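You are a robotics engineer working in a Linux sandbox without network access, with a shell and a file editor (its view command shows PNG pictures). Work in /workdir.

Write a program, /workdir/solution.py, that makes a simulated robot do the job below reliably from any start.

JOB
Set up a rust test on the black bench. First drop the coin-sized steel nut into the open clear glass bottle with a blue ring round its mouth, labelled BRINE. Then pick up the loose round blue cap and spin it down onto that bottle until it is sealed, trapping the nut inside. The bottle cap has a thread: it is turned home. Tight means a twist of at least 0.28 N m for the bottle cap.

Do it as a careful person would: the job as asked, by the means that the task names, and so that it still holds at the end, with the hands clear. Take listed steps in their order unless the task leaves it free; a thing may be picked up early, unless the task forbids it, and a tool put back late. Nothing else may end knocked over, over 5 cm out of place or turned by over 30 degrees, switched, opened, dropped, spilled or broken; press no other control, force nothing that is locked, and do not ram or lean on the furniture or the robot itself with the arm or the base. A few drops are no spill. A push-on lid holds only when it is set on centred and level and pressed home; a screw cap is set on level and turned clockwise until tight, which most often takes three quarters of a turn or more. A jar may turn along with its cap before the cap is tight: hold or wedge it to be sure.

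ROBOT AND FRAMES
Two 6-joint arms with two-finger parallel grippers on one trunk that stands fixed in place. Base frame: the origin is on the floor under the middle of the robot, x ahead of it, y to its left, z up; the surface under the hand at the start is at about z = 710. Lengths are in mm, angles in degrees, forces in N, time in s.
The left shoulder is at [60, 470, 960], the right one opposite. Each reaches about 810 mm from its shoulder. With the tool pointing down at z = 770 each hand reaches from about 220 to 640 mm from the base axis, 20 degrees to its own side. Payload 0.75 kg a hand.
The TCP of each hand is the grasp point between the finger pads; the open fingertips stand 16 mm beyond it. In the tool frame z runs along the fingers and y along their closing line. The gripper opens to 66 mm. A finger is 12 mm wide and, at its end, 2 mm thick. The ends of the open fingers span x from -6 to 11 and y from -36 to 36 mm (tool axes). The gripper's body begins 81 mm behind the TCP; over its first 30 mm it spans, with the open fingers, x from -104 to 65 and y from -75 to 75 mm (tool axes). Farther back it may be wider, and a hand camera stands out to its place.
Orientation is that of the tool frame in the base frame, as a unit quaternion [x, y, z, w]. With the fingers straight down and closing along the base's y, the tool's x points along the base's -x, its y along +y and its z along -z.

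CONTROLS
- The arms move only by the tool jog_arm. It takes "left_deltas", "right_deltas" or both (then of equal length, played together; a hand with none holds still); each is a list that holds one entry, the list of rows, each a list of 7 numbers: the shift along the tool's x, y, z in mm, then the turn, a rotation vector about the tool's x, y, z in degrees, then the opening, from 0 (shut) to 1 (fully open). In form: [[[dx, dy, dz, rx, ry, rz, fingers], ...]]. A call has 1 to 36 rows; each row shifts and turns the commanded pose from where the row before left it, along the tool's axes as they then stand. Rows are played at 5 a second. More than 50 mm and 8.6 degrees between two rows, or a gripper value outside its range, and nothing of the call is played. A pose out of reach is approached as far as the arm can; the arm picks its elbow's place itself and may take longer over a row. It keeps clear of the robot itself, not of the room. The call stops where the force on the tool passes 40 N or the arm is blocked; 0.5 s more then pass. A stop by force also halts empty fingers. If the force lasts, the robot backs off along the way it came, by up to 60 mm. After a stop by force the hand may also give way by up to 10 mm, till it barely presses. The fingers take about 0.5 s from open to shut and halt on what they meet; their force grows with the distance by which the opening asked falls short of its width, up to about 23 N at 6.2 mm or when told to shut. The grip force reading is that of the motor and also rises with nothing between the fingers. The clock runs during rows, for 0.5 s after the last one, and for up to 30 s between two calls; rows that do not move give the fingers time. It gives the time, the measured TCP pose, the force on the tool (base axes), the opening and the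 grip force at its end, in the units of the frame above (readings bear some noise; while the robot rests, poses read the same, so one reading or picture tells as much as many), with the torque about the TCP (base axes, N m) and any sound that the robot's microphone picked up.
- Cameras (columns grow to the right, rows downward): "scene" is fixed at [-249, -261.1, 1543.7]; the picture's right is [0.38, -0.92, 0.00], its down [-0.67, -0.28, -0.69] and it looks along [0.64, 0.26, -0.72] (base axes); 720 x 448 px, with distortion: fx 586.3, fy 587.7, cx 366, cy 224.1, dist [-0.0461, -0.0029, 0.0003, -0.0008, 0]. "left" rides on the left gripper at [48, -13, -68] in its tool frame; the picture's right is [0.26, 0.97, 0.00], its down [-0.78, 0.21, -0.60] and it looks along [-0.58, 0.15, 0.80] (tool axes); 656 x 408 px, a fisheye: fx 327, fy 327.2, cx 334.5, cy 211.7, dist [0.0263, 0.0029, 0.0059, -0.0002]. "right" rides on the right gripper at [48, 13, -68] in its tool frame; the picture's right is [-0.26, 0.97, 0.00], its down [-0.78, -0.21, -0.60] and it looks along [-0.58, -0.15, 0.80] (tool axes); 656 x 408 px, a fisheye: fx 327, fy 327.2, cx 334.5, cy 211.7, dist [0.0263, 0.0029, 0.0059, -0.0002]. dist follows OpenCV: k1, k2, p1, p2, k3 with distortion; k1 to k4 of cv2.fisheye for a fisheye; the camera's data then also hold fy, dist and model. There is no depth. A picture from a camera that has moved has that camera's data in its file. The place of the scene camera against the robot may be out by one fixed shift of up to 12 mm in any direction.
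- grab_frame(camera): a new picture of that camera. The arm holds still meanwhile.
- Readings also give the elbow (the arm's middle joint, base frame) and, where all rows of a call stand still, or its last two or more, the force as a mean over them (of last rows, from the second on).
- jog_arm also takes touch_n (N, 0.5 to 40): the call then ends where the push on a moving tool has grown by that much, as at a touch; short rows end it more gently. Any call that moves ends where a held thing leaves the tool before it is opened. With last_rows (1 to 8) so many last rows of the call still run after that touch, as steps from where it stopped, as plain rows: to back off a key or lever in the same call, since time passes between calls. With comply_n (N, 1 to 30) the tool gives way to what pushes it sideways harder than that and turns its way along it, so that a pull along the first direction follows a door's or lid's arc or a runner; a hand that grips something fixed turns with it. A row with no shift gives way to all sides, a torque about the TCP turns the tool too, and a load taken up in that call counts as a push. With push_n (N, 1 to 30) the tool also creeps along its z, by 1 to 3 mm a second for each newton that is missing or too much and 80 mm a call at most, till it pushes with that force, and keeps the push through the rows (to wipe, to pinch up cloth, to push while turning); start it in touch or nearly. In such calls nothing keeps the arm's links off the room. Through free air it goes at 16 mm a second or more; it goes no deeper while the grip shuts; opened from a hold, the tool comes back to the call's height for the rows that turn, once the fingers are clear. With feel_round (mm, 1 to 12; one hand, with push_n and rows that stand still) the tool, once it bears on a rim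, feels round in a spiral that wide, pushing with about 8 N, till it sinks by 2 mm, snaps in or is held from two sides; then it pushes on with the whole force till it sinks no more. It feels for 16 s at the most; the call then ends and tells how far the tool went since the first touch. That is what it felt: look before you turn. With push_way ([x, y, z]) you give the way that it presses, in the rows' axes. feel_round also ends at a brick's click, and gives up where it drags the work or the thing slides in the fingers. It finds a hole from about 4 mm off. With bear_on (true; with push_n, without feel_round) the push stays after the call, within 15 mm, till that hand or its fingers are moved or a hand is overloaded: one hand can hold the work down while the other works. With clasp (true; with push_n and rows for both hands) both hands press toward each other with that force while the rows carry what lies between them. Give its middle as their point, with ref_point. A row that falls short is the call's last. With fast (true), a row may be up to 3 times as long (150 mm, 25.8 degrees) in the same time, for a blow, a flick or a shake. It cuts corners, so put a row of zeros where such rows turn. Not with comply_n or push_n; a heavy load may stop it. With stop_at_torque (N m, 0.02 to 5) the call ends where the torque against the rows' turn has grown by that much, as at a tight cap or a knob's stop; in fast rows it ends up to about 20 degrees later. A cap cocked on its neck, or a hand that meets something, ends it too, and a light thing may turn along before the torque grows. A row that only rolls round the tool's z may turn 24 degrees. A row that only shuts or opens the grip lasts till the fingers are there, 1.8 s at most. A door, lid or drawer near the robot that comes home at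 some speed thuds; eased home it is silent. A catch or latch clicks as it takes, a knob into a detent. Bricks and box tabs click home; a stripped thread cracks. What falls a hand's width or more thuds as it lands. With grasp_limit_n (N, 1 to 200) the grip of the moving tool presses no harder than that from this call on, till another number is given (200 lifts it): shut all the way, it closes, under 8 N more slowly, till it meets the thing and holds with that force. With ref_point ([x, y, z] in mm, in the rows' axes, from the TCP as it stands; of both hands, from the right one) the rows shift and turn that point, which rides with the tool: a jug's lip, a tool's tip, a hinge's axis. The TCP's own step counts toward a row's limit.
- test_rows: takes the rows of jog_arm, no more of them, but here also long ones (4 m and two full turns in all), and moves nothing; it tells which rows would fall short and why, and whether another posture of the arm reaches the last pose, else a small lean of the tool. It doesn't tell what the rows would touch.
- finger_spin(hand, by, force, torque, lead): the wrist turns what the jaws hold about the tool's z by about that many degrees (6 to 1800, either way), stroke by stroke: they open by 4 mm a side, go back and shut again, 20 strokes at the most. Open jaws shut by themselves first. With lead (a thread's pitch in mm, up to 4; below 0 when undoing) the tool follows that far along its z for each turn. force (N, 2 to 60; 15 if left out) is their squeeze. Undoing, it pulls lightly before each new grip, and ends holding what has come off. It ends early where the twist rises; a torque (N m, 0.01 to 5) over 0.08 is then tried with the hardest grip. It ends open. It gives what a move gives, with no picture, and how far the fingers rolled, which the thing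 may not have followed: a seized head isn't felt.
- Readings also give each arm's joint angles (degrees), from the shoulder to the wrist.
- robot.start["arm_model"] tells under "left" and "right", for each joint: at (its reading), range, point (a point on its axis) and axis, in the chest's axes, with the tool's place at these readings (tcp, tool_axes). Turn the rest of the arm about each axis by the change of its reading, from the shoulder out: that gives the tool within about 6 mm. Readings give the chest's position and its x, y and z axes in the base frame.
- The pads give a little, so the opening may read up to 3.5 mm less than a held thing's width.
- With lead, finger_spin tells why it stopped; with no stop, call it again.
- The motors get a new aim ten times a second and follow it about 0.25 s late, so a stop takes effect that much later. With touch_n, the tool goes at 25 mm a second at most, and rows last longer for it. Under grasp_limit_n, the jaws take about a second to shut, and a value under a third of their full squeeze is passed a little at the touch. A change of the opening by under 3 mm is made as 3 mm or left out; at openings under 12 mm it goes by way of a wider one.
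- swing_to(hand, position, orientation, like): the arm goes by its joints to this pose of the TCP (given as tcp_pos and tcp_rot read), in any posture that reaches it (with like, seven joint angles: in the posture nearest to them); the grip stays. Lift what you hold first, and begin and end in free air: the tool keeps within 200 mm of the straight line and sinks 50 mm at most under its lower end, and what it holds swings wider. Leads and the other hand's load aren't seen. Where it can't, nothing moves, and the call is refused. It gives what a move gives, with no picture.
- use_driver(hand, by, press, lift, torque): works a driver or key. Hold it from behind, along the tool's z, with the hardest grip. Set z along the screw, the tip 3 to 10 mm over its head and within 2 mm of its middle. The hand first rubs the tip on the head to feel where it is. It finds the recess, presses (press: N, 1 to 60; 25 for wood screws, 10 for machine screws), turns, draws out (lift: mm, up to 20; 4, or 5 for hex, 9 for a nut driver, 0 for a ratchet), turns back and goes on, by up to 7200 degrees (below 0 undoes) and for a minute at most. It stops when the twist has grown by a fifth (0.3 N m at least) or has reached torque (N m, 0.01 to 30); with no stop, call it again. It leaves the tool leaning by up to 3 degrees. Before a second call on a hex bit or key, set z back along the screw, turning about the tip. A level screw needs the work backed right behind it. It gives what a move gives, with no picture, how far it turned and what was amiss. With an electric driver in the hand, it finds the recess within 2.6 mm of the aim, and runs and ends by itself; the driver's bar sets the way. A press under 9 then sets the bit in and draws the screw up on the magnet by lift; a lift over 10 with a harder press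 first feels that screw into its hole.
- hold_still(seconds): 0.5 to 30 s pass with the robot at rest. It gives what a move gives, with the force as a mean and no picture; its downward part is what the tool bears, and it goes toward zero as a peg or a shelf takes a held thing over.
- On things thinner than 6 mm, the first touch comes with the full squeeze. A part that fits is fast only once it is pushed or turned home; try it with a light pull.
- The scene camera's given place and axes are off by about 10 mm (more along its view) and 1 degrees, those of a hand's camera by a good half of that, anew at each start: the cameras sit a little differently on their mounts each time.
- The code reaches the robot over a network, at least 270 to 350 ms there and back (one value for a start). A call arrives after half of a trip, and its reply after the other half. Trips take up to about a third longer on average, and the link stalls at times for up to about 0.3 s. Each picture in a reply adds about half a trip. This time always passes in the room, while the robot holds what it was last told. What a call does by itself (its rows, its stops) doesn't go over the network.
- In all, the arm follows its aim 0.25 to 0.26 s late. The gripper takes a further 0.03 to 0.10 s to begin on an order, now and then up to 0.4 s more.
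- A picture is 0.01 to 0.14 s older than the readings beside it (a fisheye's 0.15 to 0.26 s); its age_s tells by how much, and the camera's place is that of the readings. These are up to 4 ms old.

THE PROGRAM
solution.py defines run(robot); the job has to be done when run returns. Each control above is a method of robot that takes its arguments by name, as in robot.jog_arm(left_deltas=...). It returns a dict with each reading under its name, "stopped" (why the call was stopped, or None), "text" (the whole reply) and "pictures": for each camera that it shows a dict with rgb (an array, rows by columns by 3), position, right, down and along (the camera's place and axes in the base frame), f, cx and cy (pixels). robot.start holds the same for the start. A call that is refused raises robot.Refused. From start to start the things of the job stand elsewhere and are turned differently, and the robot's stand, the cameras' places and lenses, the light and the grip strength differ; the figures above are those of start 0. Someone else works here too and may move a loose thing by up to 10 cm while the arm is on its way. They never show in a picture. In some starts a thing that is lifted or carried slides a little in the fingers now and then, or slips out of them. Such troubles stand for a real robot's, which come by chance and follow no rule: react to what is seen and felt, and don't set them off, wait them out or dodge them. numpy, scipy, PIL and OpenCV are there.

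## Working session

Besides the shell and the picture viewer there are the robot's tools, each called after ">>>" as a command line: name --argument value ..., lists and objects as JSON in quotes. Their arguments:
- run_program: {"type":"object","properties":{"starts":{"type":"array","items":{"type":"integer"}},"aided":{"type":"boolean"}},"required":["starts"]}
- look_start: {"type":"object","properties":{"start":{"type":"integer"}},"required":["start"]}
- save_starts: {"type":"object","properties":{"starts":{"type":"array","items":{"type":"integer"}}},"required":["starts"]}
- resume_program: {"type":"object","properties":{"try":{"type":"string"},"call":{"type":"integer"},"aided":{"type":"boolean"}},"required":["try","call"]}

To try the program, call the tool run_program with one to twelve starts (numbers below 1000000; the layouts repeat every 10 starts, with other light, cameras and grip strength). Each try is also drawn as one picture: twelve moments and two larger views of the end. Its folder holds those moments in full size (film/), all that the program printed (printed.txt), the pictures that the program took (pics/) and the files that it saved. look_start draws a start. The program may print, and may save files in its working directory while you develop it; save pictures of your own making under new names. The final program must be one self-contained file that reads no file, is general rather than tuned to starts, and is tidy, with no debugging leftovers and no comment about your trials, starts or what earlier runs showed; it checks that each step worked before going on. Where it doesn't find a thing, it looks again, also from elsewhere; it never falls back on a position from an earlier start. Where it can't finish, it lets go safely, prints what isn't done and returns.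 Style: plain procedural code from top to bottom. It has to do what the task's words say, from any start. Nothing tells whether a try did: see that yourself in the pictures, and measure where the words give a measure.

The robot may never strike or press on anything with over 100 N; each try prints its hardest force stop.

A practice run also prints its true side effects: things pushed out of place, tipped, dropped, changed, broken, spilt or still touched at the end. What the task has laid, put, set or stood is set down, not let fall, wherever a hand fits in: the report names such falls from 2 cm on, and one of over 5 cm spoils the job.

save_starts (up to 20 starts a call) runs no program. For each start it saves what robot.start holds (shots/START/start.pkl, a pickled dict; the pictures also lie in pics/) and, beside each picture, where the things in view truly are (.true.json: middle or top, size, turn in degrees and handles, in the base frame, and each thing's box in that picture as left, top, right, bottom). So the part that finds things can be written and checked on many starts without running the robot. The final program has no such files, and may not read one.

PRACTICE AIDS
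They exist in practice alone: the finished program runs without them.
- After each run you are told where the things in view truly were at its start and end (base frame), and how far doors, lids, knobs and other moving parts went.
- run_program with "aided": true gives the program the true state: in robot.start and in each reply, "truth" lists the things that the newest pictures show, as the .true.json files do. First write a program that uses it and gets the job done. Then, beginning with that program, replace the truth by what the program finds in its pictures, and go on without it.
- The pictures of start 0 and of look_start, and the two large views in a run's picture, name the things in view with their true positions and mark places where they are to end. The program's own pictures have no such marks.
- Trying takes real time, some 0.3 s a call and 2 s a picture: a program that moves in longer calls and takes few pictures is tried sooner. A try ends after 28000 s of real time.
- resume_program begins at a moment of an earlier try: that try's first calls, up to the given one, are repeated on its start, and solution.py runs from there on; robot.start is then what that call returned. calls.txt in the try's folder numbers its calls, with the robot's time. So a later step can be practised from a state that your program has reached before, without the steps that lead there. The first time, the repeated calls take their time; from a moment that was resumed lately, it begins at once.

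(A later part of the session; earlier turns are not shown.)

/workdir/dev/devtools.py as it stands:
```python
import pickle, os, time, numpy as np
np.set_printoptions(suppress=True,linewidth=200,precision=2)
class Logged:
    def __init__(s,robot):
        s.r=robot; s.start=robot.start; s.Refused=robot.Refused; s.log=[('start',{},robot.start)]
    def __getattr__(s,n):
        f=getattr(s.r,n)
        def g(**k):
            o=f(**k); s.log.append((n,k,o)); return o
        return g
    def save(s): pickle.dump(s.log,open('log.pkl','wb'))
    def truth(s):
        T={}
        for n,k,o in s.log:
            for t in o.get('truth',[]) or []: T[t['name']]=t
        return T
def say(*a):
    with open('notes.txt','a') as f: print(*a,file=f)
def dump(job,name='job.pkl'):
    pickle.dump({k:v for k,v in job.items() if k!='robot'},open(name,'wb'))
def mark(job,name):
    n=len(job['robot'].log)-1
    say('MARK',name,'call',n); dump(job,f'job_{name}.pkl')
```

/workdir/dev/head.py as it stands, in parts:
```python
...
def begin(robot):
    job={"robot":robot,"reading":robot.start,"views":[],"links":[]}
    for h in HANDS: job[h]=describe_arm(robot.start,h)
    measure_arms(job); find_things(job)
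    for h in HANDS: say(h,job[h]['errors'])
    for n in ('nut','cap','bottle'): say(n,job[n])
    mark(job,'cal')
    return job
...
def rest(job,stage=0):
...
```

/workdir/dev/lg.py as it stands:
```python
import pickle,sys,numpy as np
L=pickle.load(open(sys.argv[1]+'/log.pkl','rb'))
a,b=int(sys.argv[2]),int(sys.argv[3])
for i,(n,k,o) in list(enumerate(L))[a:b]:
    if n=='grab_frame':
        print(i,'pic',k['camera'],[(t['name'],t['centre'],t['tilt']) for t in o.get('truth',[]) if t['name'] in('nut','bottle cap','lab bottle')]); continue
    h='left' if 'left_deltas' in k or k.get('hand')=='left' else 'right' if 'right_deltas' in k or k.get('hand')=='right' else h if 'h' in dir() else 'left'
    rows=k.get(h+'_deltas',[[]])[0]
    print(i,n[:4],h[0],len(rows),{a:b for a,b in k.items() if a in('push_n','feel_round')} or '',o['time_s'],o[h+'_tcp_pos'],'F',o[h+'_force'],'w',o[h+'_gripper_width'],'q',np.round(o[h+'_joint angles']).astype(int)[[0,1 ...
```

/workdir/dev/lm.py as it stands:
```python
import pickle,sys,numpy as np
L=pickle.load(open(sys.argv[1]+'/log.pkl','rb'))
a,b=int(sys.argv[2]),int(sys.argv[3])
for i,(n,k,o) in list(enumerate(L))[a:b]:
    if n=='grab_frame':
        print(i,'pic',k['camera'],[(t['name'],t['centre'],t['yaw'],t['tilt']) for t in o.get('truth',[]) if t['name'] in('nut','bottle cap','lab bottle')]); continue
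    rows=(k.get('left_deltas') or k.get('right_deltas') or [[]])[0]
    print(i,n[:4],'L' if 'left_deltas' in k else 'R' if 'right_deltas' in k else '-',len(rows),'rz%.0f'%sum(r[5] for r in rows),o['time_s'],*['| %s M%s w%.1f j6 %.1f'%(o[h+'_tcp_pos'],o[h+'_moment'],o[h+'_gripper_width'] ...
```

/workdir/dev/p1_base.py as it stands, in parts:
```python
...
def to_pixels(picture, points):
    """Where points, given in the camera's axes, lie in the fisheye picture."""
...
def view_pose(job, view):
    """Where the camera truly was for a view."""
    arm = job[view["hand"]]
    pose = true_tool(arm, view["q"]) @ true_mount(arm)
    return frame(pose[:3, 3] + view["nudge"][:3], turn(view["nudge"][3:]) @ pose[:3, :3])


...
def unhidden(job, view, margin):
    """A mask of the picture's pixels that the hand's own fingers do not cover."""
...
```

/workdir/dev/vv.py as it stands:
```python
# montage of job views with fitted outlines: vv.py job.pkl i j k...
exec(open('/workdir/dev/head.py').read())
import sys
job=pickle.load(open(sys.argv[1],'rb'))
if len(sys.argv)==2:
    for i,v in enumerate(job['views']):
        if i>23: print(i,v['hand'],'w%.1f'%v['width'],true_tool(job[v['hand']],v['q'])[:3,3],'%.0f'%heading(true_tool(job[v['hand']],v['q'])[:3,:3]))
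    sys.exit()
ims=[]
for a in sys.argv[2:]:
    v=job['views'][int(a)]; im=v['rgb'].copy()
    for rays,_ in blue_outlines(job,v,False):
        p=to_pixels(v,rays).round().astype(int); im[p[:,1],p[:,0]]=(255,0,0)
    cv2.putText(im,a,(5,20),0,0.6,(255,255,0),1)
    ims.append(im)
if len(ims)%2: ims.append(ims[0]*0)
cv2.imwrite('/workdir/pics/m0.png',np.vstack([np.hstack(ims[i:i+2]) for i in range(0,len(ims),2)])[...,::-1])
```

```bash
cd /workdir; cut -c1-260 runs/020_start4/notes.txt; python3 dev/lm.py runs/020_start4 0 36 | cut -c1-230; python3 dev/vv.py runs/020_start4/job_end.pkl | tail -34 | head -12
```

```text
turn plan (np.float64(6.28846330479189), 'left', np.int64(80), 0, 280, np.float64(93.24626932528587))
FAIL Unfinished('the capped bottle is nowhere to be seen') Traceback (most recent call last):
  File "<string>", line 27, in rest
  File "p3_act", line 568, in screw_cap_down
  File "p3_act", line 67, in find_again
<run_path>.Unfinished: the capped bottle is nowhere to be seen

TRUTH end t=755 ('nut', None) ('bottle cap', ([203.0, -105.0, 718.0], -4.0, 180, [710.0, 726.0])) ('lab bottle', ([294.0, -2.0, 780.0], 113.0, 0, [710.0, 850.0]))
0 star - 0 rz0 430.6 | [288.0, -5.4, 904.1] M[0.16, -0.03, -0.07] w65.5 j6 -7.4 | [286.7, -314.4, 1021.2] M[0.03, 0.04, 0.01] w65.9 j6 30.3 
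1 hold - 0 rz0 432.2 | [288.0, -5.4, 904.5] M[0.12, -0.05, -0.06] w65.5 j6 -7.4 | [286.7, -314.4, 1021.2] M[0.04, 0.01, 0.04] w65.9 j6 30.3 
2 jog_ L 30 rz-70 440.1 | [293.9, 291.4, 1013.3] M[-0.15, -0.34, -0.02] w65.5 j6 33.0 | [286.6, -314.2, 1021.5] M[0.15, -0.14, -0.05] w65.9 j6 30.4 
3 jog_ R 4 rz0 441.8 | [293.7, 291.6, 1013.3] M[-0.2, -0.31, -0.01] w65.5 j6 33.0 | [286.5, -314.1, 1021.5] M[0.18, -0.14, 0.03] w65.9 j6 30.4 
4 swin - 0 rz0 445.9 | [293.0, 291.8, 1013.4] M[-0.12, -0.2, 0.02] w65.5 j6 33.0 | [334.6, -73.3, 942.9] M[-0.27, 0.06, -0.2] w65.9 j6 24.0 
5 jog_ R 20 rz-0 450.8 | [292.7, 292.1, 1013.5] M[-0.1, -0.17, -0.01] w65.5 j6 33.0 | [325.5, -73.2, 801.8] M[-0.41, 0.04, 0.06] w65.9 j6 8.5 
6 jog_ R 7 rz-2 453.1 | [292.6, 292.3, 1013.5] M[-0.11, -0.14, 0.0] w65.5 j6 33.0 | [327.9, -72.2, 803.5] M[-0.39, 0.02, 0.03] w65.9 j6 8.2 
7 jog_ L 31 rz-80 460.2 | [291.7, -2.3, 902.1] M[-0.32, -0.28, -0.05] w65.5 j6 141.9 | [328.9, -71.3, 805.3] M[-0.19, 0.02, 0.02] w65.9 j6 8.2 
8 hold - 0 rz0 461.6 | [291.7, -2.6, 902.2] M[-0.3, -0.26, -0.07] w65.5 j6 141.9 | [329.1, -71.2, 805.6] M[-0.17, 0.03, -0.01] w65.9 j6 8.2 
9 pic left [('lab bottle', [294.0, -2.0, 780.0], 113.0, 0), ('bottle cap', [203.0, -105.0, 718.0], -4.0, 180)]
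10 jog_ L 30 rz80 470.0 | [293.2, 289.4, 1010.4] M[-0.2, -0.34, 0.06] w65.5 j6 34.7 | [330.5, -70.4, 807.3] M[0.19, 0.01, -0.03] w65.9 j6 8.2 
11 jog_ R 4 rz0 471.7 | [293.1, 289.9, 1010.4] M[-0.17, -0.33, 0.05] w65.5 j6 34.6 | [330.6, -70.3, 807.5] M[0.18, 0.01, -0.04] w65.9 j6 8.2 
12 jog_ R 14 rz1 475.3 | [292.6, 290.6, 1010.3] M[-0.1, -0.22, 0.07] w65.5 j6 34.6 | [332.0, -74.8, 937.8] M[0.27, -0.07, 0.27] w65.9 j6 23.5 
13 swin - 0 rz0 479.4 | [292.3, 290.9, 1010.4] M[-0.1, -0.19, 0.02] w65.5 j6 34.6 | [286.2, -312.6, 1002.4] M[0.08, -0.31, 0.02] w65.9 j6 31.7 
14 jog_ L 24 rz90 485.1 | [300.1, 52.9, 947.6] M[-0.3, -0.3, 0.02] w65.5 j6 -31.8 | [286.9, -312.3, 1004.0] M[-0.05, -0.09, 0.05] w65.9 j6 31.8 
15 hold - 0 rz0 486.5 | [300.1, 52.7, 947.7] M[-0.24, -0.24, 0.04] w65.5 j6 -31.8 | [287.0, -312.3, 1004.3] M[0.0, -0.11, 0.03] w65.9 j6 31.8 
16 pic left [('lab bottle', [294.0, -2.0, 780.0], 113.0, 0), ('bottle cap', [203.0, -105.0, 718.0], -4.0, 180)]
17 jog_ L 22 rz-90 493.4 | [280.2, 42.8, 949.1] M[-0.01, -0.14, -0.08] w65.5 j6 57.4 | [287.0, -312.1, 1005.3] M[-0.02, -0.08, 0.05] w65.9 j6 31.8 
18 hold - 0 rz0 494.8 | [280.1, 42.8, 948.9] M[-0.04, -0.13, -0.05] w65.5 j6 57.4 | [287.0, -312.1, 1005.5] M[-0.01, -0.12, 0.04] w65.9 j6 31.8 
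19 pic left [('lab bottle', [294.0, -2.0, 780.0], 113.0, 0), ('bottle cap', [203.0, -105.0, 718.0], -4.0, 180)]
20 jog_ L 14 rz44 500.3 | [320.8, 86.1, 946.0] M[0.3, 0.26, 0.03] w65.5 j6 13.8 | [287.3, -312.1, 1006.0] M[-0.05, -0.04, 0.04] w65.9 j6 31.8 
21 jog_ L 6 rz0 502.4 | [323.2, 86.4, 950.0] M[0.27, 0.21, 0.01] w65.5 j6 12.8 | [287.3, -312.1, 1006.2] M[-0.06, -0.06, 0.04] w65.9 j6 31.8 
22 hold - 0 rz0 504.0 | [323.3, 86.2, 950.6] M[0.29, 0.19, 0.01] w65.5 j6 12.8 | [287.3, -312.2, 1006.4] M[-0.01, -0.05, 0.04] w65.9 j6 31.8 
23 hold - 0 rz0 505.4 | [323.8, 85.6, 952.3] M[0.34, 0.24, 0.05] w65.5 j6 12.8 | [287.3, -312.2, 1006.5] M[-0.02, -0.06, 0.03] w65.9 j6 31.8 
24 hold - 0 rz0 506.8 | [323.9, 85.5, 952.7] M[0.27, 0.24, 0.0] w65.5 j6 12.8 | [287.3, -312.3, 1006.8] M[-0.07, -0.03, 0.02] w65.9 j6 31.8 
25 pic left [('lab bottle', [294.0, -2.0, 780.0], 113.0, 0), ('bottle cap', [203.0, -105.0, 718.0], -4.0, 180)]
26 jog_ L 22 rz-44 513.8 | [295.5, 290.6, 1013.0] M[-0.14, -0.39, 0.01] w65.5 j6 33.2 | [287.3, -312.3, 1007.2] M[-0.03, -0.02, 0.05] w65.9 j6 31.8 
27 jog_ R 24 rz-90 519.5 | [294.8, 291.2, 1013.0] M[-0.06, -0.3, 0.0] w65.5 j6 33.2 | [307.3, -81.1, 947.5] M[0.25, -0.15, -0.06] w65.9 j6 -33.6 
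28 hold - 0 rz0 520.9 | [294.6, 291.3, 1013.0] M[-0.04, -0.27, 0.03] w65.5 j6 33.2 | [307.4, -80.8, 947.7] M[0.25, -0.1, -0.06] w65.9 j6 -33.6 
29 pic right [('lab bottle', [294.0, -2.0, 780.0], 113.0, 0), ('bottle cap', [203.0, -105.0, 718.0], -4.0, 180)]
30 jog_ R 22 rz89 527.8 | [294.1, 291.7, 1013.2] M[-0.03, -0.17, -0.02] w65.5 j6 33.2 | [287.7, -69.3, 952.3] M[-0.12, -0.07, 0.05] w65.9 j6 55.8 
31 hold - 0 rz0 529.3 | [294.1, 291.7, 1013.3] M[-0.01, -0.14, 0.02] w65.5 j6 33.2 | [287.7, -69.1, 952.3] M[-0.07, -0.05, 0.06] w65.9 j6 55.8 
32 pic right [('lab bottle', [294.0, -2.0, 780.0], 113.0, 0), ('bottle cap', [203.0, -105.0, 718.0], -4.0, 180)]
33 jog_ R 23 rz-90 536.6 | [293.8, 291.9, 1013.7] M[-0.03, -0.1, 0.0] w65.5 j6 33.2 | [373.8, -58.8, 956.7] M[-0.03, -0.17, -0.08] w65.9 j6 -53.1 
34 hold - 0 rz0 538.1 | [293.8, 291.9, 1013.7] M[0.01, -0.12, 0.01] w65.5 j6 33.2 | [374.1, -58.6, 957.1] M[-0.01, -0.14, -0.05] w65.9 j6 -53.1 
35 hold - 0 rz0 539.5 | [293.8, 291.9, 1013.7] M[0.0, -0.08, -0.03] w65.5 j6 33.2 | [374.3, -58.2, 957.4] M[-0.01, -0.13, -0.04] w65.9 j6 -53.1 
32 right w65.9 [287.96 -15.77 918.97] 103
33 left w58.0 [304.07 124.93 894.18] 50
34 left w58.0 [303.86 124.66 796.82] 50
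35 left w58.0 [303.59 124.84 753.11] 50
36 left w58.0 [304.29 123.51 727.91] 50
37 left w40.3 [304.28 123.81 728.11] 50
38 left w40.3 [296.64   2.11 896.83] -30
39 left w40.3 [296.86   2.25 871.53] -30
40 left w65.9 [298.52   0.28 902.45] -70
41 left w65.5 [301.72   3.54 899.61] 80
42 left w65.5 [309.65  59.3  945.26] -90
43 left w65.5 [289.71  49.55 945.51] -1
```

```bash
cd /workdir; python3 - <<'E'
import pickle
L=pickle.load(open('runs/020_start4/log.pkl','rb'))
print([(t['name'],t['centre'],t['tilt']) for t in L[0][2].get('truth',[]) if t['name'] in('nut','bottle cap','lab bottle')])
print(L[0][2]['pictures'].keys())
for n,k,o in L[:9]:
    print(n,[l for l in o['text'].split('\n') if 'sound' in l.lower() or 'hear' in l.lower()])
E
ls runs/020_start4/pics | head -20; ls runs/020_start4/film
```

```text
[('lab bottle', [294.0, -2.0, 780.0], 0), ('bottle cap', [203.0, -105.0, 718.0], 180)]
dict_keys(['left'])
start []
hold_still []
jog_arm []
jog_arm []
swing_to []
jog_arm []
jog_arm []
jog_arm []
hold_still []
266_left.json
266_left.png
276_left.json
276_left.png
284_left.json
284_left.png
288_left.json
288_left.png
294_left.json
294_left.png
299_right.json
299_right.png
302_right.json
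302_right.png
307_right.json
307_right.png
312_left.json
312_left.png
315_left.json
315_left.png
00_297s.png
01_333s.png
02_351s.png
03_391s.png
04_440s.png
05_470s.png
06_521s.png
07_549s.png
08_616s.png
09_687s.png
10_724s.png
11_756s.png
```

View /workdir/runs/020_start4/film.png

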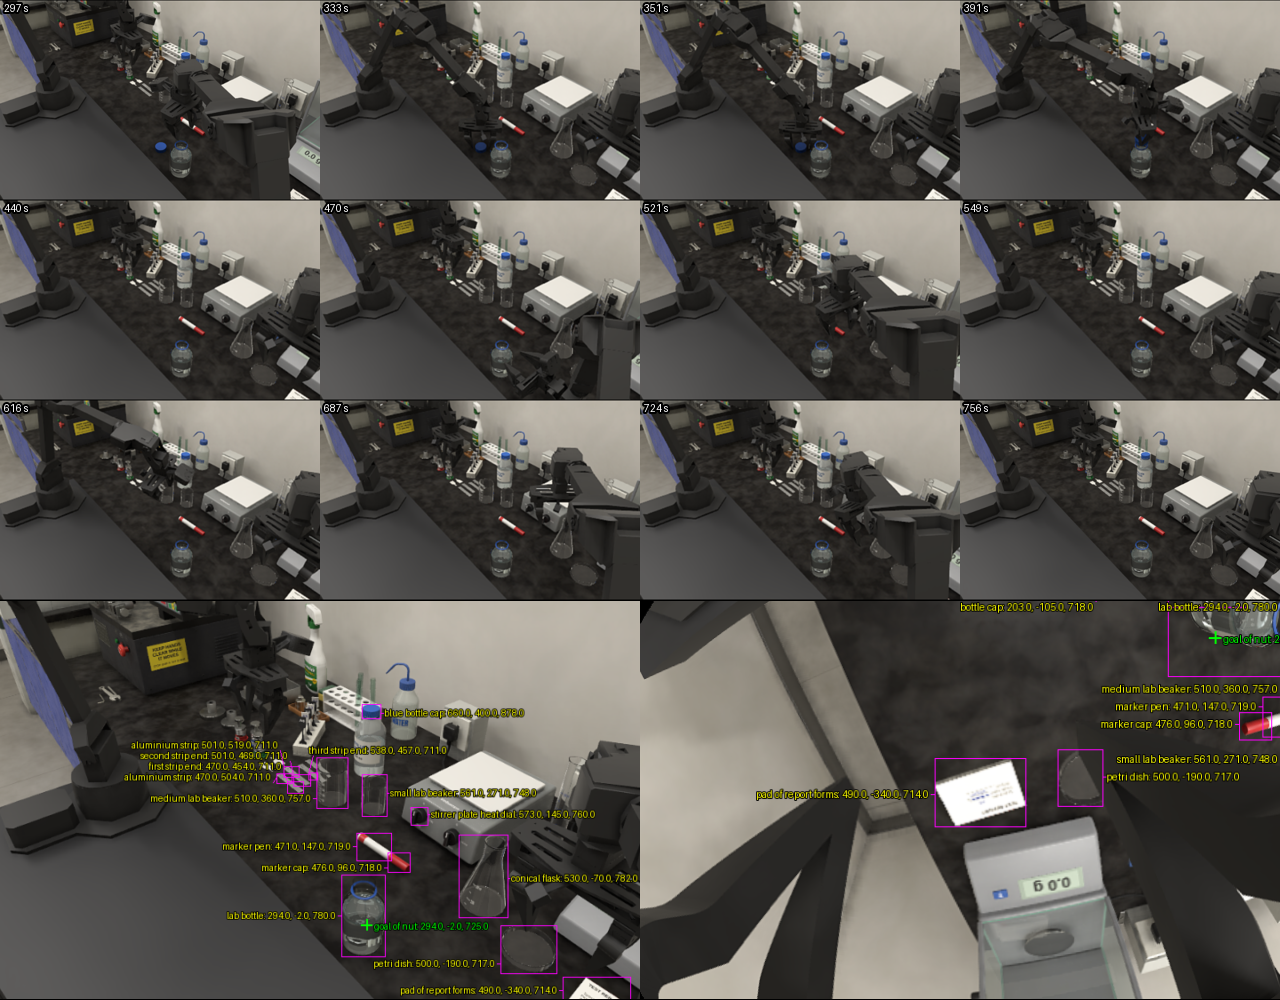

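```bash
cd /workdir; cat > solution.py <<'E'
exec(open('/workdir/dev/head.py').read())
def run(robot):
    robot=Logged(robot)
    try:
        rest(begin(robot))
    finally: robot.save()
E
```

```text
(no output)
```

>>> run_program --starts '[4,1,8]' --aided true

```text
start 4: the program ran to its end; ended at 554 s after 232 calls; force stops 0; side effects: none; picture: runs/021_start4/film.png
truly, at the start (base frame, mm): nut middle [427.0, -74.0, 714.0], turned -165.0 degrees; lab bottle middle [291.0, -2.0, 780.0], turned 120.0 degrees; bottle cap middle [300.0, 120.0, 718.0], turned -90.0 degrees; marker pen middle [471.0, 147.0, 719.0], turned -176.0 degrees; marker cap middle [476.0, 96.0, 718.0], turned -176.0 degrees; stirrer plate heat dial middle [573.0, 145.0, 760.0], turned to 270.0 degrees (shut 270.0, open 0.0); stirrer plate stir dial middle [573.0, 55.0, 760.0], turned to 0.0 degrees (shut 0.0, open 180.0); conical flask middle [530.0, -70.0, 782.0], turned -90.0 degrees; small lab beaker middle [561.0, 271.0, 748.0], turned -120.0 degrees; medium lab beaker middle [510.0, 360.0, 757.0], turned -80.0 degrees
truly, at the end (base frame, mm): nut middle [371.0, -10.0, 718.0], turned 70.0 degrees; lab bottle middle [291.0, -2.0, 780.0], turned 120.0 degrees; bottle cap middle [300.0, 120.0, 718.0], turned -90.0 degrees; medium lab beaker middle [510.0, 360.0, 757.0], turned -80.0 degrees; pad of report forms middle [490.0, -340.0, 714.0], turned -85.0 degrees; marker pen middle [471.0, 147.0, 719.0], turned -176.0 degrees; small lab beaker middle [561.0, 271.0, 748.0], turned -120.0 degrees; first strip end middle [470.0, 454.0, 711.0], turned to 0.0 degrees (shut 0.0, open 90.0); petri dish middle [500.0, -190.0, 717.0], turned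 -90.0 degrees; blue bottle cap middle [660.0, 400.0, 878.0], turned -90.0 degrees; marker cap middle [476.0, 96.0, 718.0], turned -176.0 degrees; second strip end middle [501.0, 469.0, 711.0], turned to 0.0 degrees (shut 0.0, open 90.0); stirrer plate heat dial middle [573.0, 145.0, 760.0], turned to 270.0 degrees (shut 270.0, open 0.0); aluminium strip middle [470.0, 504.0, 711.0], turned -90.0 degrees; third strip end middle [538.0, 457.0, 711.0], turned to 0.0 degrees (shut 0.0, open 90.0); conical flask middle [530.0, -70.0, 782.0], turned -90.0 degrees
truly, parts that move: stirrer plate heat dial turns from 270 (shut) to 0 (open) degrees: 270 at the start, 270 to 270 on the way, 270 at the end; stirrer plate stir dial turns from 0 (shut) to 180 (open) degrees: 0 at the start, 0 to 0 on the way, 0 at the end; first strip end turns from 0 (shut) to 90 (open) degrees: 0 at the start, 0 to 0 on the way, 0 at the end; second strip end turns from 0 (shut) to 90 (open) degrees: 0 at the start, 0 to 0 on the way, 0 at the end; third strip end turns from 0 (shut) to 90 (open) degrees: 0 at the start, 0 to 0 on the way, 0 at the end; lab balance tare button slides from 0 (shut) to 2 (open) mm: -0 at the start, -0 to -0 on the way, -0 at the end; lab balance side door slides from 0 (shut) to 108 (open) mm: 0 at the start, 0 to 0 on the way, 0 at the end; fourth strip end turns from 0 (shut) to 90 (open) degrees: 0 at the start, 0 to 0 on the way, 0 at the end
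FAIL Unfinished('the nut slipped from the fingers and is nowhere to be seen')

start 1: the program ran to its end; ended at 559 s after 261 calls; force stops 0; side effects: none; picture: runs/021_start1/film.png
truly, at the start (base frame, mm): nut middle [317.0, -183.0, 714.0], turned 170.0 degrees; lab bottle middle [257.0, -18.0, 780.0], turned 13.0 degrees; conical flask middle [530.0, -70.0, 782.0], turned -90.0 degrees; bottle cap middle [300.0, 120.0, 718.0], turned -90.0 degrees; petri dish middle [500.0, -190.0, 717.0], turned -90.0 degrees; stirrer plate stir dial middle [573.0, 55.0, 760.0], turned to 0.0 degrees (shut 0.0, open 180.0); marker cap middle [476.0, 96.0, 718.0], turned -176.0 degrees; pad of report forms middle [490.0, -340.0, 714.0], turned -85.0 degrees; marker pen middle [471.0, 147.0, 719.0], turned -176.0 degrees; measuring cylinder middle [700.0, -90.0, 835.0], turned -90.0 degrees
truly, at the end (base frame, mm): lab bottle middle [258.0, -20.0, 780.0], turned -4.0 degrees; bottle cap middle [258.0, -20.0, 846.0], turned 14.0 degrees; medium lab beaker middle [510.0, 360.0, 757.0], turned -80.0 degrees; pad of report forms middle [490.0, -340.0, 714.0], turned -85.0 degrees; marker pen middle [471.0, 147.0, 719.0], turned -176.0 degrees; petri dish middle [500.0, -190.0, 717.0], turned -90.0 degrees; small lab beaker middle [561.0, 271.0, 748.0], turned -120.0 degrees; first strip end middle [470.0, 454.0, 711.0], turned to 0.0 degrees (shut 0.0, open 90.0); marker cap middle [476.0, 96.0, 718.0], turned -176.0 degrees; stirrer plate heat dial middle [573.0, 145.0, 760.0], turned to 270.0 degrees (shut 270.0, open 0.0); blue bottle cap middle [660.0, 400.0, 878.0], turned -90.0 degrees; second strip end middle [501.0, 469.0, 711.0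], turned to 0.0 degrees (shut 0.0, open 90.0); aluminium strip middle [470.0, 504.0, 711.0], turned -90.0 degrees; conical flask middle [530.0, -70.0, 782.0], turned -90.0 degrees; lab balance tare button middle [641.0, -350.0, 771.0], slid to -0.0 (shut 0.0, open 2.0); third strip end middle [538.0, 457.0, 711.0], turned to 0.0 degrees (shut 0.0, open 90.0)
truly, parts that move: stirrer plate stir dial turns from 0 (shut) to 180 (open) degrees: 0 at the start, 0 to 0 on the way, 0 at the end; first strip end turns from 0 (shut) to 90 (open) degrees: 0 at the start, 0 to 0 on the way, 0 at the end; second strip end turns from 0 (shut) to 90 (open) degrees: 0 at the start, 0 to 0 on the way, 0 at the end; stirrer plate heat dial turns from 270 (shut) to 0 (open) degrees: 270 at the start, 270 to 270 on the way, 270 at the end; third strip end turns from 0 (shut) to 90 (open) degrees: 0 at the start, 0 to 0 on the way, 0 at the end; lab balance tare button slides from 0 (shut) to 2 (open) mm: -0 at the start, -0 to -0 on the way, -0 at the end; lab balance side door slides from 0 (shut) to 108 (open) mm: 0 at the start, 0 to 0 on the way, 0 at the end

start 8: the program ran to its end; ended at 586 s after 284 calls; force stops 0; side effects: none; picture: runs/021_start8/film.png
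truly, at the start (base frame, mm): nut middle [383.0, -184.0, 714.0], turned -127.0 degrees; lab bottle middle [340.0, 6.0, 780.0], turned 95.0 degrees; bottle cap middle [350.0, 170.0, 718.0], turned -90.0 degrees; conical flask middle [580.0, -20.0, 782.0], turned -90.0 degrees; petri dish middle [550.0, -140.0, 717.0], turned -90.0 degrees
truly, at the end (base frame, mm): lab bottle middle [342.0, 6.0, 780.0], turned 69.0 degrees; bottle cap middle [342.0, 6.0, 846.0], turned -13.0 degrees; pad of report forms middle [540.0, -290.0, 714.0], turned -85.0 degrees; marker pen middle [521.0, 197.0, 719.0], turned -176.0 degrees; medium lab beaker middle [560.0, 410.0, 757.0], turned -80.0 degrees; marker cap middle [526.0, 146.0, 718.0], turned -176.0 degrees; petri dish middle [550.0, -140.0, 717.0], turned -90.0 degrees; small lab beaker middle [611.0, 321.0, 748.0], turned -120.0 degrees; first strip end middle [520.0, 504.0, 711.0], turned to 0.0 degrees (shut 0.0, open 90.0); stirrer plate heat dial middle [623.0, 195.0, 760.0], turned to 270.0 degrees (shut 270.0, open 0.0)
truly, parts that move: stirrer plate heat dial turns from 270 (shut) to 0 (open) degrees: 270 at the start, 270 to 270 on the way, 270 at the end; first strip end turns from 0 (shut) to 90 (open) degrees: 0 at the start, 0 to 0 on the way, 0 at the end; second strip end turns from 0 (shut) to 90 (open) degrees: 0 at the start, 0 to 0 on the way, 0 at the end; stirrer plate stir dial turns from 0 (shut) to 180 (open) degrees: 0 at the start, 0 to 0 on the way, 0 at the end; third strip end turns from 0 (shut) to 90 (open) degrees: 0 at the start, 0 to 0 on the way, 0 at the end; lab balance tare button slides from 0 (shut) to 2 (open) mm: -0 at the start, -0 to -0 on the way, -0 at the end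; lab balance side door slides from 0 (shut) to 108 (open) mm: 0 at the start, 0 to 0 on the way, 0 at the end
```

```bash
cd /workdir; for s in 4 1 8; do echo "== $s"; cut -c1-220 runs/021_start$s/notes.txt; done; python3 dev/lg.py runs/021_start4 80 135 | cut -c1-220
```

```text
== 4
left [ 0.38  0.07  0.24 -4.07  0.85  0.73  2.41 -3.22  0.84  0.19 -0.03 -3.71  3.76 12.35 -0.09 -0.08 -0.05]
right [ 1.77  0.32  0.2  -2.84 -5.03  1.99 -2.41  3.22 -1.35 -0.34 -0.46 -2.61  0.17  8.04  0.04 -0.84  0.05]
nut [433.88 -67.87 718.    15.22]
cap [304.21 123.8  726.    -0.    -0.    20.76  12.4 ]
bottle [297.3    1.89 834.75   0.    -0.    20.77   1.5 ]
MARK cal call 86
plan nut (np.float64(15.647239243138847), 'right', np.float64(195.21665720683305), 12, np.True_)
  nut over False [296.86   1.94 834.75   0.     0.    20.72   1.5 ]
  sunken 0.3843407
  sunken 0.43920067
  sunken 0.44837624
FAIL Unfinished('the nut slipped from the fingers and is nowhere to be seen') Traceback (most recent call last):
  File "<string>", line 24, in rest
  File "p3_act", line 382, in drop_nut
<run_path>.Unfinished: the nut slipped from the fingers and is nowhere to be seen

TRUTH end t=553 ('nut', ([371.0, -10.0, 718.0], 70.0, 90, [706.0, 730.0])) ('bottle cap', ([300.0, 120.0, 718.0], -90.0, 0, [710.0, 726.0])) ('lab bottle', ([291.0, -2.0, 780.0], 120.0, 0, [710.0, 850.0]))
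== 1
left [-0.98  0.06 -0.27  2.5   0.43 -2.59  2.13  0.28 -1.42 -0.22  0.04 -0.82 -1.37 -3.96 -0.07 -0.15  0.1 ]
right [ 0.24 -0.36  0.31 -0.33 -2.38 -0.45 -2.13 -0.28 -1.74 -0.   -0.01 -1.62  2.57 -2.42  0.32  0.44 -0.05]
nut [ 321.23 -182.85  718.    -12.19]
cap [303.21 119.43 726.     0.     0.    20.97  13.75]
bottle [260.76 -18.75 834.75  -0.    -0.    20.81   1.47]
MARK cal call 82
plan nut (np.float64(0.0035872949568693), 'right', np.float64(47.81458117998274), 0, np.True_)
plan nut (np.float64(8.840355023651272), 'right', np.float64(-12.151142825390993), 12, np.True_)
  nut over False [260.62 -18.82 834.75  -0.     0.    20.73   1.5 ]
  nut over True [260.38 -18.66 834.75   0.     0.    20.71   1.5 ]
  sunken 0.889766
TRUTH nut t=295 ('nut', ([256.0, -19.0, 718.0], -114.0, 0, [714.0, 722.0])) ('bottle cap', ([300.0, 120.0, 718.0], -90.0, 0, [710.0, 726.0])) ('lab bottle', ([257.0, -18.0, 780.0], 13.0, 0, [710.0, 850.0]))
MARK nut call 139
plan cap (np.float64(1.1120097780171816), 'left', np.int64(-60), 0, np.True_)
   held [-0.29  0.17  0.   -0.   -0.   20.78 14.22] 0.7916666666666666 285
   held [ 1.03  0.32 -2.43 -0.13 -0.44 20.78 14.22] 0.75 231
  bring False [ 1.03  0.32 -2.43] [-0.13 -0.44  0.  ] [261.15 -18.92 834.75  -0.     0.    20.71   1.47] [261.31 -18.22 893.29]
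   held [-0.53 -0.14  0.1  -0.09 -1.39 20.78 14.22] 0.4583333333333333 155
  bring True [ 0.5   0.18 -2.33] [-0.22 -1.83  0.  ] [261.22 -19.05 834.75  -0.     0.    20.71   1.47] [260.87 -18.78 870.04]
MARK over call 181
  touch [260.88 -18.99 867.31]
  pushed [262.53 -18.95 855.33] [-4.1, 7.3, 4.5]
  pressed [262.53 -19.07 855.25] [0.7, -2.8, 13.2]
  started [262.97 -18.95 854.72] [1.7, -6.2, 13.5]
  seated 39.51820364100793 [263.08 -19.05 854.71]
TRUTH on t=411 ('nut', ([257.0, -18.0, 718.0], -119.0, 0, [714.0, 722.0])) ('bottle cap', ([258.0, -16.0, 848.0], -105.0, 0, [840.0, 856.0])) ('lab bottle', ([258.0, -16.0, 780.0], 8.0, 0, [710.0, 850.0]))
MARK on call 200
turn plan (np.float64(6.943146127270019), 'left', np.int64(70), 0, 280, np.float64(105.97881541709012))
  hold width 61.2
MARK held call 224
  turned 16 twist 0.03 [261.88 -17.51 855.15]  [-1.8, 3.7, 0.2] 39.9 | holder [271.0, -20.2, 805.8] [1.6, -0.1, 22.1] 0.18 61.2
  turned 32 twist 0.02 [261.87 -17.53 854.97]  [-1.2, 2.4, 0.5] 39.9 | holder [271.0, -20.2, 805.9] [1.3, -0.9, 21.9] 0.17 61.2
  turned 47 twist 0.15 [261.87 -17.51 854.85]  [-8.1, 19.5, -2.4] 39.9 | holder [271.0, -20.2, 805.9] [0.9, 1.1, 22.7] 0.17 61.2
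  turned 62 twist 0.10 [261.85 -17.42 854.77]  [-6.8, 16.3, -4.0] 39.9 | holder [271.0, -20.2, 805.9] [1.6, 0.0, 22.9] 0.16 61.2
  turned 79 twist 0.10 [261.86 -17.51 854.56]  [-6.2, 13.8, -3.1] 39.9 | holder [271.0, -20.2, 805.9] [2.1, 0.1, 22.2] 0.15 61.2
  turned 94 twist 0.09 [261.97 -17.62 854.27]  [7.5, -19.1, 3.3] 39.9 | holder [271.1, -20.3, 805.8] [1.4, -1.1, 22.3] 0.18 61.2
  turned 110 twist 0.14 [262.07 -17.63 854.07]  [-1.1, 2.8, -0.3] 39.9 | holder [271.0, -20.2, 805.9] [0.3, 0.0, 22.2] 0.15 61.2
  turned 126 twist 0.10 [261.98 -17.63 853.97]  [-6.4, 17.6, -5.0] 39.9 | holder [270.9, -20.1, 805.9] [0.4, 0.2, 22.7] 0.1 61.2
  turned 142 twist 0.11 [261.96 -17.73 853.79]  [-1.7, 6.1, -1.8] 39.9 | holder [270.9, -20.1, 805.9] [0.7, 0.8, 22.5] 0.13 61.2
  turned 158 twist 0.12 [261.77 -17.82 853.57]  [1.1, -5.6, 0.0] 39.9 | holder [271.0, -20.1, 805.9] [1.2, 0.2, 22.9] 0.14 61.2
  turned 174 twist 0.12 [261.58 -18.12 853.27]  [7.4, -20.7, 0.4] 39.9 | holder [271.0, -20.1, 805.8] [1.2, -0.1, 22.9] 0.15 61.2
  turned 190 twist 0.10 [261.38 -17.92 853.07]  [1.1, -4.1, -0.6] 39.9 | holder [270.9, -20.1, 805.9] [1.6, -0.2, 23.0] 0.1 61.2
  turned 206 twist 0.13 [261.18 -17.92 852.97]  [-6.1, 13.9, -4.2] 39.9 | holder [270.9, -20.0, 805.9] [0.3, -0.3, 23.2] 0.06 61.2
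  turned 221 twist 0.42 [261.17 -17.83 852.78]  [3.8, -13.8, -0.6] 39.9 | holder [271.0, -20.1, 805.9] [0.4, -0.5, 23.4] -0.12 61.2
  turned 227 twist 0.58 [260.87 -17.52 852.66]  [1.2, -7.9, 0.8] 39.9 | holder [271.0, -20.1, 805.9] [0.4, 0.7, 23.0] -0.19 61.2
stroke 266.18125144445787 True
TWIST None
TRUTH tight t=528 ('nut', ([257.0, -18.0, 718.0], -120.0, 0, [714.0, 722.0])) ('bottle cap', ([258.0, -16.0, 846.0], 26.0, 0, [838.0, 854.0])) ('lab bottle', ([258.0, -16.0, 780.0], 7.0, 0, [710.0, 850.0]))
TRUTH end t=558 ('nut', ([257.0, -22.0, 718.0], -131.0, 0, [714.0, 722.0])) ('bottle cap', ([258.0, -20.0, 846.0], 14.0, 0, [838.0, 854.0])) ('lab bottle', ([258.0, -20.0, 780.0], -4.0, 0, [710.0, 850.0]))
== 8
left [-0.57 -0.06 -0.14  1.64  0.95 -2.5   2.64 -0.41  1.46 -0.03  0.29  3.53  1.99 -2.19 -0.   -0.67  0.04]
right [ 0.95 -0.23  0.29 -3.36 -0.8   0.77 -2.64  0.41 -1.93 -0.03  0.   -5.12  0.67  3.13  0.39 -0.25 -0.  ]
nut [ 382.4  -185.66  718.     -9.11]
cap [350.03 168.13 726.    -0.    -0.    20.97  13.83]
bottle [339.8    3.6  834.75  -0.     0.    20.81   1.47]
MARK cal call 90
plan nut (np.float64(5.084697353531511), 'right', np.float64(50.89000019189369), 0, np.True_)
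  nut over False [339.59   3.68 834.75  -0.     0.    20.77   1.48]
  nut over True [339.77   3.64 834.75  -0.     0.    20.65   1.48]
  sunken 0.87401587
TRUTH nut t=301 ('nut', ([341.0, 5.0, 718.0], -120.0, 0, [714.0, 722.0])) ('bottle cap', ([350.0, 170.0, 718.0], -90.0, 0, [710.0, 726.0])) ('lab bottle', ([340.0, 6.0, 780.0], 95.0, 0, [710.0, 850.0]))
MARK nut call 150
plan cap (np.float64(1.0432594000821678), 'left', np.int64(-50), 0, np.True_)
   held [ 0.54  0.69  0.   -0.   -0.   21.03 14.03] 0.7916666666666666 304
   held [ 0.75  0.14 -1.11 -0.12  0.01 21.03 14.03] 0.75 250
  bring False [ 0.75  0.14 -1.11] [-0.12  0.01  0.  ] [340.23   4.03 834.75  -0.     0.    20.81   1.48] [340.45   3.18 895.24]
   held [-0.37 -0.07 -0.19 -0.   -1.57 21.03 14.03] 0.4583333333333333 158
  bring True [ 0.38  0.07 -1.3 ] [-0.13 -1.55  0.  ] [340.26   3.94 834.75  -0.    -0.    20.81   1.48] [340.08   4.07 869.06]
MARK over call 190
  touch [340.14   3.7  864.82]
  pushed [341.23   3.18 864.95] [-4.5, 6.7, 10.7]
  wiggled [342.95   6.58 855.58] [-2.9, 8.5, 2.8]
  pressed [343.04   6.87 855.39] [3.9, -4.1, 10.9]
  started [343.65   6.65 854.94] [5.3, -6.3, 6.7]
  seated 39.617192504850536 [342.99   6.85 854.72]
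TRUTH on t=432 ('nut', ([343.0, 8.0, 718.0], -133.0, 0, [714.0, 722.0])) ('bottle cap', ([343.0, 10.0, 848.0], -139.0, 0, [840.0, 856.0])) ('lab bottle', ([343.0, 10.0, 780.0], 81.0, 0, [710.0, 850.0]))
MARK on call 219
turn plan (np.float64(6.2441384280939385), 'left', np.int64(80), 0, 280, np.float64(89.4335707288555))
  hold width 61.6
MARK held call 243
  turned 16 twist 0.10 [342.12   7.67 855.62]  [-1.7, 5.1, -0.1] 40.4 | holder [364.4, -1.1, 814.8] [-0.9, 0.0, 21.2] -0.2 61.6
  turned 32 twist 0.09 [342.02   7.66 855.52]  [5.0, -9.6, -1.1] 40.4 | holder [364.5, -1.1, 814.8] [-1.5, 1.8, 21.7] -0.18 61.6
  turned 48 twist 0.06 [341.92   7.66 855.42]  [-3.2, 5.2, 0.3] 40.4 | holder [364.5, -1.1, 814.8] [-1.0, -0.1, 22.3] -0.23 61.6
  turned 64 twist 0.07 [341.91   7.65 855.33]  [-5.9, 9.5, -2.1] 40.4 | holder [364.6, -1.2, 814.8] [-2.7, -0.9, 23.2] -0.3 61.6
  turned 80 twist 0.10 [341.8    7.92 855.06]  [-0.4, -0.5, 0.1] 40.4 | holder [364.6, -1.3, 814.8] [-1.7, -0.6, 22.6] -0.27 61.6
  turned 96 twist 0.07 [341.59   8.24 854.85]  [-5.2, 8.8, -0.9] 40.4 | holder [364.5, -1.2, 814.8] [-1.1, -0.4, 22.7] -0.24 61.6
  turned 111 twist 0.09 [341.39   8.44 854.66]  [1.9, -3.2, 0.0] 40.2 | holder [364.5, -1.2, 814.8] [-0.9, 0.5, 24.0] -0.14 61.6
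  turned 128 twist 0.06 [341.78   8.53 854.47]  [6.6, -8.6, 0.1] 40.2 | holder [364.5, -1.2, 814.8] [-1.8, 1.6, 22.6] -0.01 61.6
  turned 143 twist 0.13 [341.98   8.83 854.36]  [-4.3, 10.0, -1.9] 40.2 | holder [364.5, -1.1, 814.8] [-1.1, 0.4, 23.1] -0.1 61.6
  turned 160 twist 0.04 [342.17   8.94 854.26]  [0.2, 0.1, 0.1] 40.2 | holder [364.5, -1.1, 814.8] [-0.6, 0.7, 22.5] -0.02 61.6
  turned 176 twist 0.11 [342.38   9.05 853.95]  [0.0, 0.7, 0.0] 40.0 | holder [364.4, -1.1, 814.8] [-0.8, 0.1, 22.8] -0.05 61.6
  turned 192 twist 0.07 [342.68   9.05 853.74]  [-2.1, 3.1, -0.8] 40.0 | holder [364.4, -1.0, 814.8] [-1.6, -0.2, 22.8] -0.07 61.6
  turned 207 twist 0.37 [342.78   9.05 853.64]  [3.5, -5.4, -0.3] 40.0 | holder [364.3, -1.0, 814.9] [-0.8, 0.4, 21.8] -0.21 61.6
  turned 214 twist 0.48 [342.88   9.05 853.65]  [-7.1, 13.1, -4.1] 40.0 | holder [364.3, -0.9, 814.9] [-1.4, 0.3, 22.6] -0.39 61.6
  turned 219 twist 0.61 [342.89   9.05 853.44]  [-8.2, 12.3, -5.2] 40.2 | holder [364.4, -0.9, 814.9] [-1.2, 1.4, 22.5] -0.48 61.6
stroke 258.2122542499649 True
TWIST None
TRUTH tight t=556 ('nut', ([344.0, 8.0, 718.0], -134.0, 0, [714.0, 722.0])) ('bottle cap', ([343.0, 10.0, 846.0], -1.0, 0, [838.0, 854.0])) ('lab bottle', ([343.0, 10.0, 780.0], 81.0, 0, [710.0, 850.0]))
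TRUTH end t=586 ('nut', ([343.0, 3.0, 718.0], -145.0, 0, [714.0, 722.0])) ('bottle cap', ([342.0, 6.0, 846.0], -13.0, 0, [838.0, 854.0])) ('lab bottle', ([342.0, 6.0, 780.0], 69.0, 0, [710.0, 850.0]))
80 jog_ r 14  159.8 [399.1, -97.4, 943.6] F [2.0, 1.9, 3.8] w 65.9 q [48, 32, 66, 0, 82, -102] 
81 hold r 0  161.3 [399.1, -97.5, 943.3] F [1.6, 1.2, 4.0] w 65.9 q [48, 32, 66, 0, 82, -102] 
82 pic right [('nut', [427.0, -74.0, 714.0], 0), ('lab bottle', [291.0, -2.0, 780.0], 0), ('bottle cap', [300.0, 120.0, 718.0], 0)]
83 jog_ r 16  166.0 [309.3, -60.8, 934.8] F [12.3, 19.0, -0.2] w 65.9 q [59, 27, 75, 0, 78, -32] 
84 hold r 0  167.5 [308.8, -60.8, 935.0] F [9.3, 15.3, -1.9] w 65.9 q [59, 27, 76, 0, 78, -32] 
85 pic right [('nut', [427.0, -74.0, 714.0], 0), ('lab bottle', [291.0, -2.0, 780.0], 0), ('bottle cap', [300.0, 120.0, 718.0], 0)]
86 jog_ r 25  173.9 [300.4, -300.4, 1014.3] F [12.0, 8.7, 1.6] w 65.9 q [35, -12, 112, 1, 79, 34] 
87 jog_ r 32  198.8 [427.4, -93.2, 899.2] F [-12.2, -12.9, 0.1] w 65.9 q [47, 34, 70, -4, 70, -86] 
88 jog_ r 16  202.9 [429.5, -88.9, 898.9] F [-5.2, -7.3, 1.8] w 65.9 q [47, 35, 69, -4, 70, -145] 
89 jog_ r 4  204.8 [429.3, -88.6, 898.7] F [-5.2, -3.9, 1.6] w 34.0 q [47, 35, 69, -4, 70, -146] 
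90 hold r 0  206.2 [429.4, -88.6, 898.6] F [-3.9, -3.9, 1.3] w 34.0 q [47, 35, 69, -4, 70, -146] 
91 pic right [('nut', [427.0, -74.0, 714.0], 0), ('lab bottle', [291.0, -2.0, 780.0], 0), ('bottle cap', [300.0, 120.0, 718.0], 0)]
92 jog_ r 14  211.1 [428.8, -89.1, 802.5] F [2.0, 3.0, 6.2] w 34.0 q [48, 42, 76, -5, 56, -144] 
93 hold r 0  212.5 [428.4, -89.4, 802.0] F [2.3, 3.3, 4.3] w 34.0 q [47, 42, 76, -5, 56, -144] 
94 hold r 0  213.9 [428.3, -89.7, 801.5] F [0.5, 1.0, 4.4] w 34.0 q [47, 42, 76, -5, 56, -144] 
95 hold r 0  215.4 [428.3, -89.8, 800.9] F [-0.2, 1.9, 5.2] w 34.0 q [47, 42, 76, -5, 56, -144] 
96 hold r 0  216.9 [428.2, -90.0, 800.5] F [-0.3, -0.2, 4.1] w 34.0 q [47, 42, 76, -5, 56, -144] 
97 hold r 0  218.3 [428.0, -90.2, 800.0] F [-1.5, -1.2, 4.6] w 34.0 q [47, 42, 76, -5, 56, -144] 
98 hold r 0  219.8 [427.9, -90.4, 799.7] F [-1.5, -0.8, 3.9] w 34.0 q [47, 42, 76, -5, 56, -144] 
99 pic right [('nut', [427.0, -74.0, 714.0], 0), ('lab bottle', [291.0, -2.0, 780.0], 0), ('bottle cap', [300.0, 120.0, 718.0], 0)]
100 jog_ r 8  223.3 [430.3, -90.3, 756.0] F [-13.2, -14.7, 4.7] w 34.0 q [48, 47, 76, -6, 52, -142] 
101 hold r 0  224.8 [430.5, -90.1, 755.8] F [-14.7, -15.1, 4.8] w 34.0 q [48, 48, 76, -6, 52, -142] 
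102 hold r 0  226.2 [430.8, -89.8, 755.9] F [-11.3, -13.5, 5.5] w 34.0 q [48, 48, 76, -6, 52, -142] 
103 pic right [('nut', [427.0, -74.0, 714.0], 0), ('lab bottle', [291.0, -2.0, 780.0], 0), ('bottle cap', [300.0, 120.0, 718.0], 0)]
104 jog_ r 8  229.8 [429.6, -90.3, 740.7] F [-2.0, -2.0, 4.2] w 34.0 q [48, 49, 76, -6, 50, -142] 
105 jog_ r 7  232.0 [429.8, -89.5, 730.2] F [-12.4, -13.3, 7.0] w 34.0 q [48, 51, 75, -6, 49, -142] 
106 hold r 0  233.5 [430.0, -89.2, 730.2] F [-11.4, -12.6, 5.9] w 34.0 q [48, 51, 75, -6, 49, -142] 
107 pic right [('nut', [427.0, -74.0, 714.0], 0), ('lab bottle', [291.0, -2.0, 780.0], 0), ('bottle cap', [300.0, 120.0, 718.0], 0)]
108 jog_ r 4  236.8 [430.5, -88.6, 730.6] F [-10.4, -11.9, 6.0] w 15.1 q [48, 51, 75, -6, 49, -142] 
109 jog_ r 8  239.3 [429.1, -90.7, 747.1] F [12.2, 14.0, -9.3] w 15.1 q [48, 49, 75, -6, 52, -142] 
110 jog_ r 8  241.8 [429.9, -88.7, 760.0] F [14.2, 15.0, -8.6] w 15.1 q [47, 47, 76, -5, 52, -143] 
111 jog_ r 15  245.7 [428.2, -89.4, 898.1] F [0.3, -0.9, -9.2] w 15.1 q [47, 35, 69, -4, 71, -145] 
112 jog_ r 27  250.5 [335.8, -39.3, 915.7] F [-2.2, -3.9, -1.3] w 0.0 q [58, 36, 64, -1, 82, -60] stopped in row 18 (right hand): the held thing left the tool; the commanded pose is now the measured one
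113 jog_ r 15  254.4 [298.4, -19.1, 906.7] F [-10.2, -19.7, -2.0] w 0.0 q [61, 38, 63, 3, 83, -3] 
114 hold r 0  255.9 [298.5, -18.8, 906.8] F [-10.6, -17.6, -1.7] w 0.0 q [61, 38, 63, 3, 83, -3] 
115 pic right [('nut', [371.0, -10.0, 718.0], 90), ('lab bottle', [291.0, -2.0, 780.0], 0), ('bottle cap', [300.0, 120.0, 718.0], 0)]
116 jog_ r 4  258.9 [297.5, -18.4, 906.6] F [-10.9, -21.0, -2.6] w 65.9 q [61, 38, 63, 3, 84, -3] 
117 jog_ r 15  262.9 [325.3, -152.3, 950.3] F [10.9, 17.0, 0.6] w 65.9 q [58, 14, 94, -17, 75, -5] 
118 jog_ r 7  265.2 [326.2, -153.3, 955.0] F [3.0, 7.1, -5.7] w 65.9 q [58, 14, 94, -17, 75, -5] 
119 hold r 0  266.6 [326.3, -153.3, 955.4] F [4.2, 5.9, -5.1] w 65.9 q [58, 14, 94, -17, 75, -5] 
120 hold r 0  268.1 [326.6, -153.5, 955.8] F [4.6, 9.5, -1.9] w 65.9 q [58, 14, 94, -17, 75, -6] 
121 hold r 0  269.5 [326.7, -153.6, 956.0] F [5.6, 10.5, -2.1] w 65.9 q [58, 14, 94, -17, 75, -6] 
122 pic right [('nut', [371.0, -10.0, 718.0], 90), ('lab bottle', [291.0, -2.0, 780.0], 0), ('bottle cap', [300.0, 120.0, 718.0], 0)]
123 jog_ r 21  275.7 [394.8, -119.5, 959.1] F [-16.5, -16.1, -5.6] w 65.9 q [45, 29, 68, 3, 87, -105] 
124 jog_ r 7  278.0 [395.3, -119.5, 950.2] F [-15.7, -15.1, -4.3] w 65.9 q [45, 30, 67, 3, 87, -106] 
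125 hold r 0  279.4 [395.5, -119.3, 950.4] F [-13.8, -13.8, -4.2] w 65.9 q [45, 30, 67, 4, 87, -106] 
126 pic right [('nut', [371.0, -10.0, 718.0], 90), ('lab bottle', [291.0, -2.0, 780.0], 0), ('bottle cap', [300.0, 120.0, 718.0], 0)]
127 jog_ r 26  286.4 [328.7, -110.5, 943.1] F [12.2, 14.9, 1.1] w 65.9 q [54, 12, 98, -1, 56, 10] 
128 jog_ r 6  288.6 [328.7, -110.4, 948.8] F [12.2, 14.0, 1.4] w 65.9 q [54, 11, 99, -1, 55, 11] 
129 hold r 0  290.1 [328.5, -110.6, 948.8] F [10.7, 13.0, 0.3] w 65.9 q [54, 11, 99, -1, 55, 11] 
130 pic right [('nut', [371.0, -10.0, 718.0], 90), ('lab bottle', [291.0, -2.0, 780.0], 0), ('bottle cap', [300.0, 120.0, 718.0], 0)]
131 jog_ r 22  296.9 [287.4, -312.1, 1016.3] F [9.9, 7.0, 0.7] w 65.9 q [32, -12, 112, 4, 84, 31] 
132 jog_ l 23  302.4 [324.1, 87.4, 947.4] F [-7.0, 11.1, 0.1] w 65.9 q [56, 11, 100, -1, 49, 13] 
133 jog_ l 6  304.4 [323.2, 84.8, 948.5] F [5.8, -6.7, -0.8] w 65.9 q [56, 11, 100, -1, 49, 13] 
134 hold l 0  305.9 [323.1, 84.7, 948.7] F [4.8, -7.1, 0.3] w 65.9 q [56, 11, 100, -1, 49, 13] 
```

```bash
cd /workdir; cat > dev/t15.py <<'E'
exec(open('/workdir/dev/head.py').read())
job=pickle.load(open('runs/021_start4/job_end.pkl','rb'))
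ims=[]
spot=np.array([371+6.5,-10+5,718.])
for i,v in enumerate(job['views']):
    if i<28: continue
    cam=view_pose(job,v)
    p=to_pixels(v,(spot-cam[:3,3])@cam[:3,:3]).round().astype(int)
    if 20<p[0]<636 and 20<p[1]<388 and unhidden(job,v,1)[p[1],p[0]]:
        c=cv2.resize(v['rgb'][p[1]-20:p[1]+20,p[0]-20:p[0]+20],None,fx=5,fy=5,interpolation=cv2.INTER_CUBIC)
        cv2.putText(c,'%d %s'%(i,(cam[:3,3]-spot).astype(int)),(2,12),0,0.4,(255,255,0),1); ims.append(c)
while len(ims)%6: ims.append(ims[0]*0)
cv2.imwrite('pics/m0.png',np.vstack([np.hstack(ims[i:i+6]) for i in range(0,len(ims),6)])[...,::-1])
E
python3 dev/t15.py
```

```text
(no output)
```

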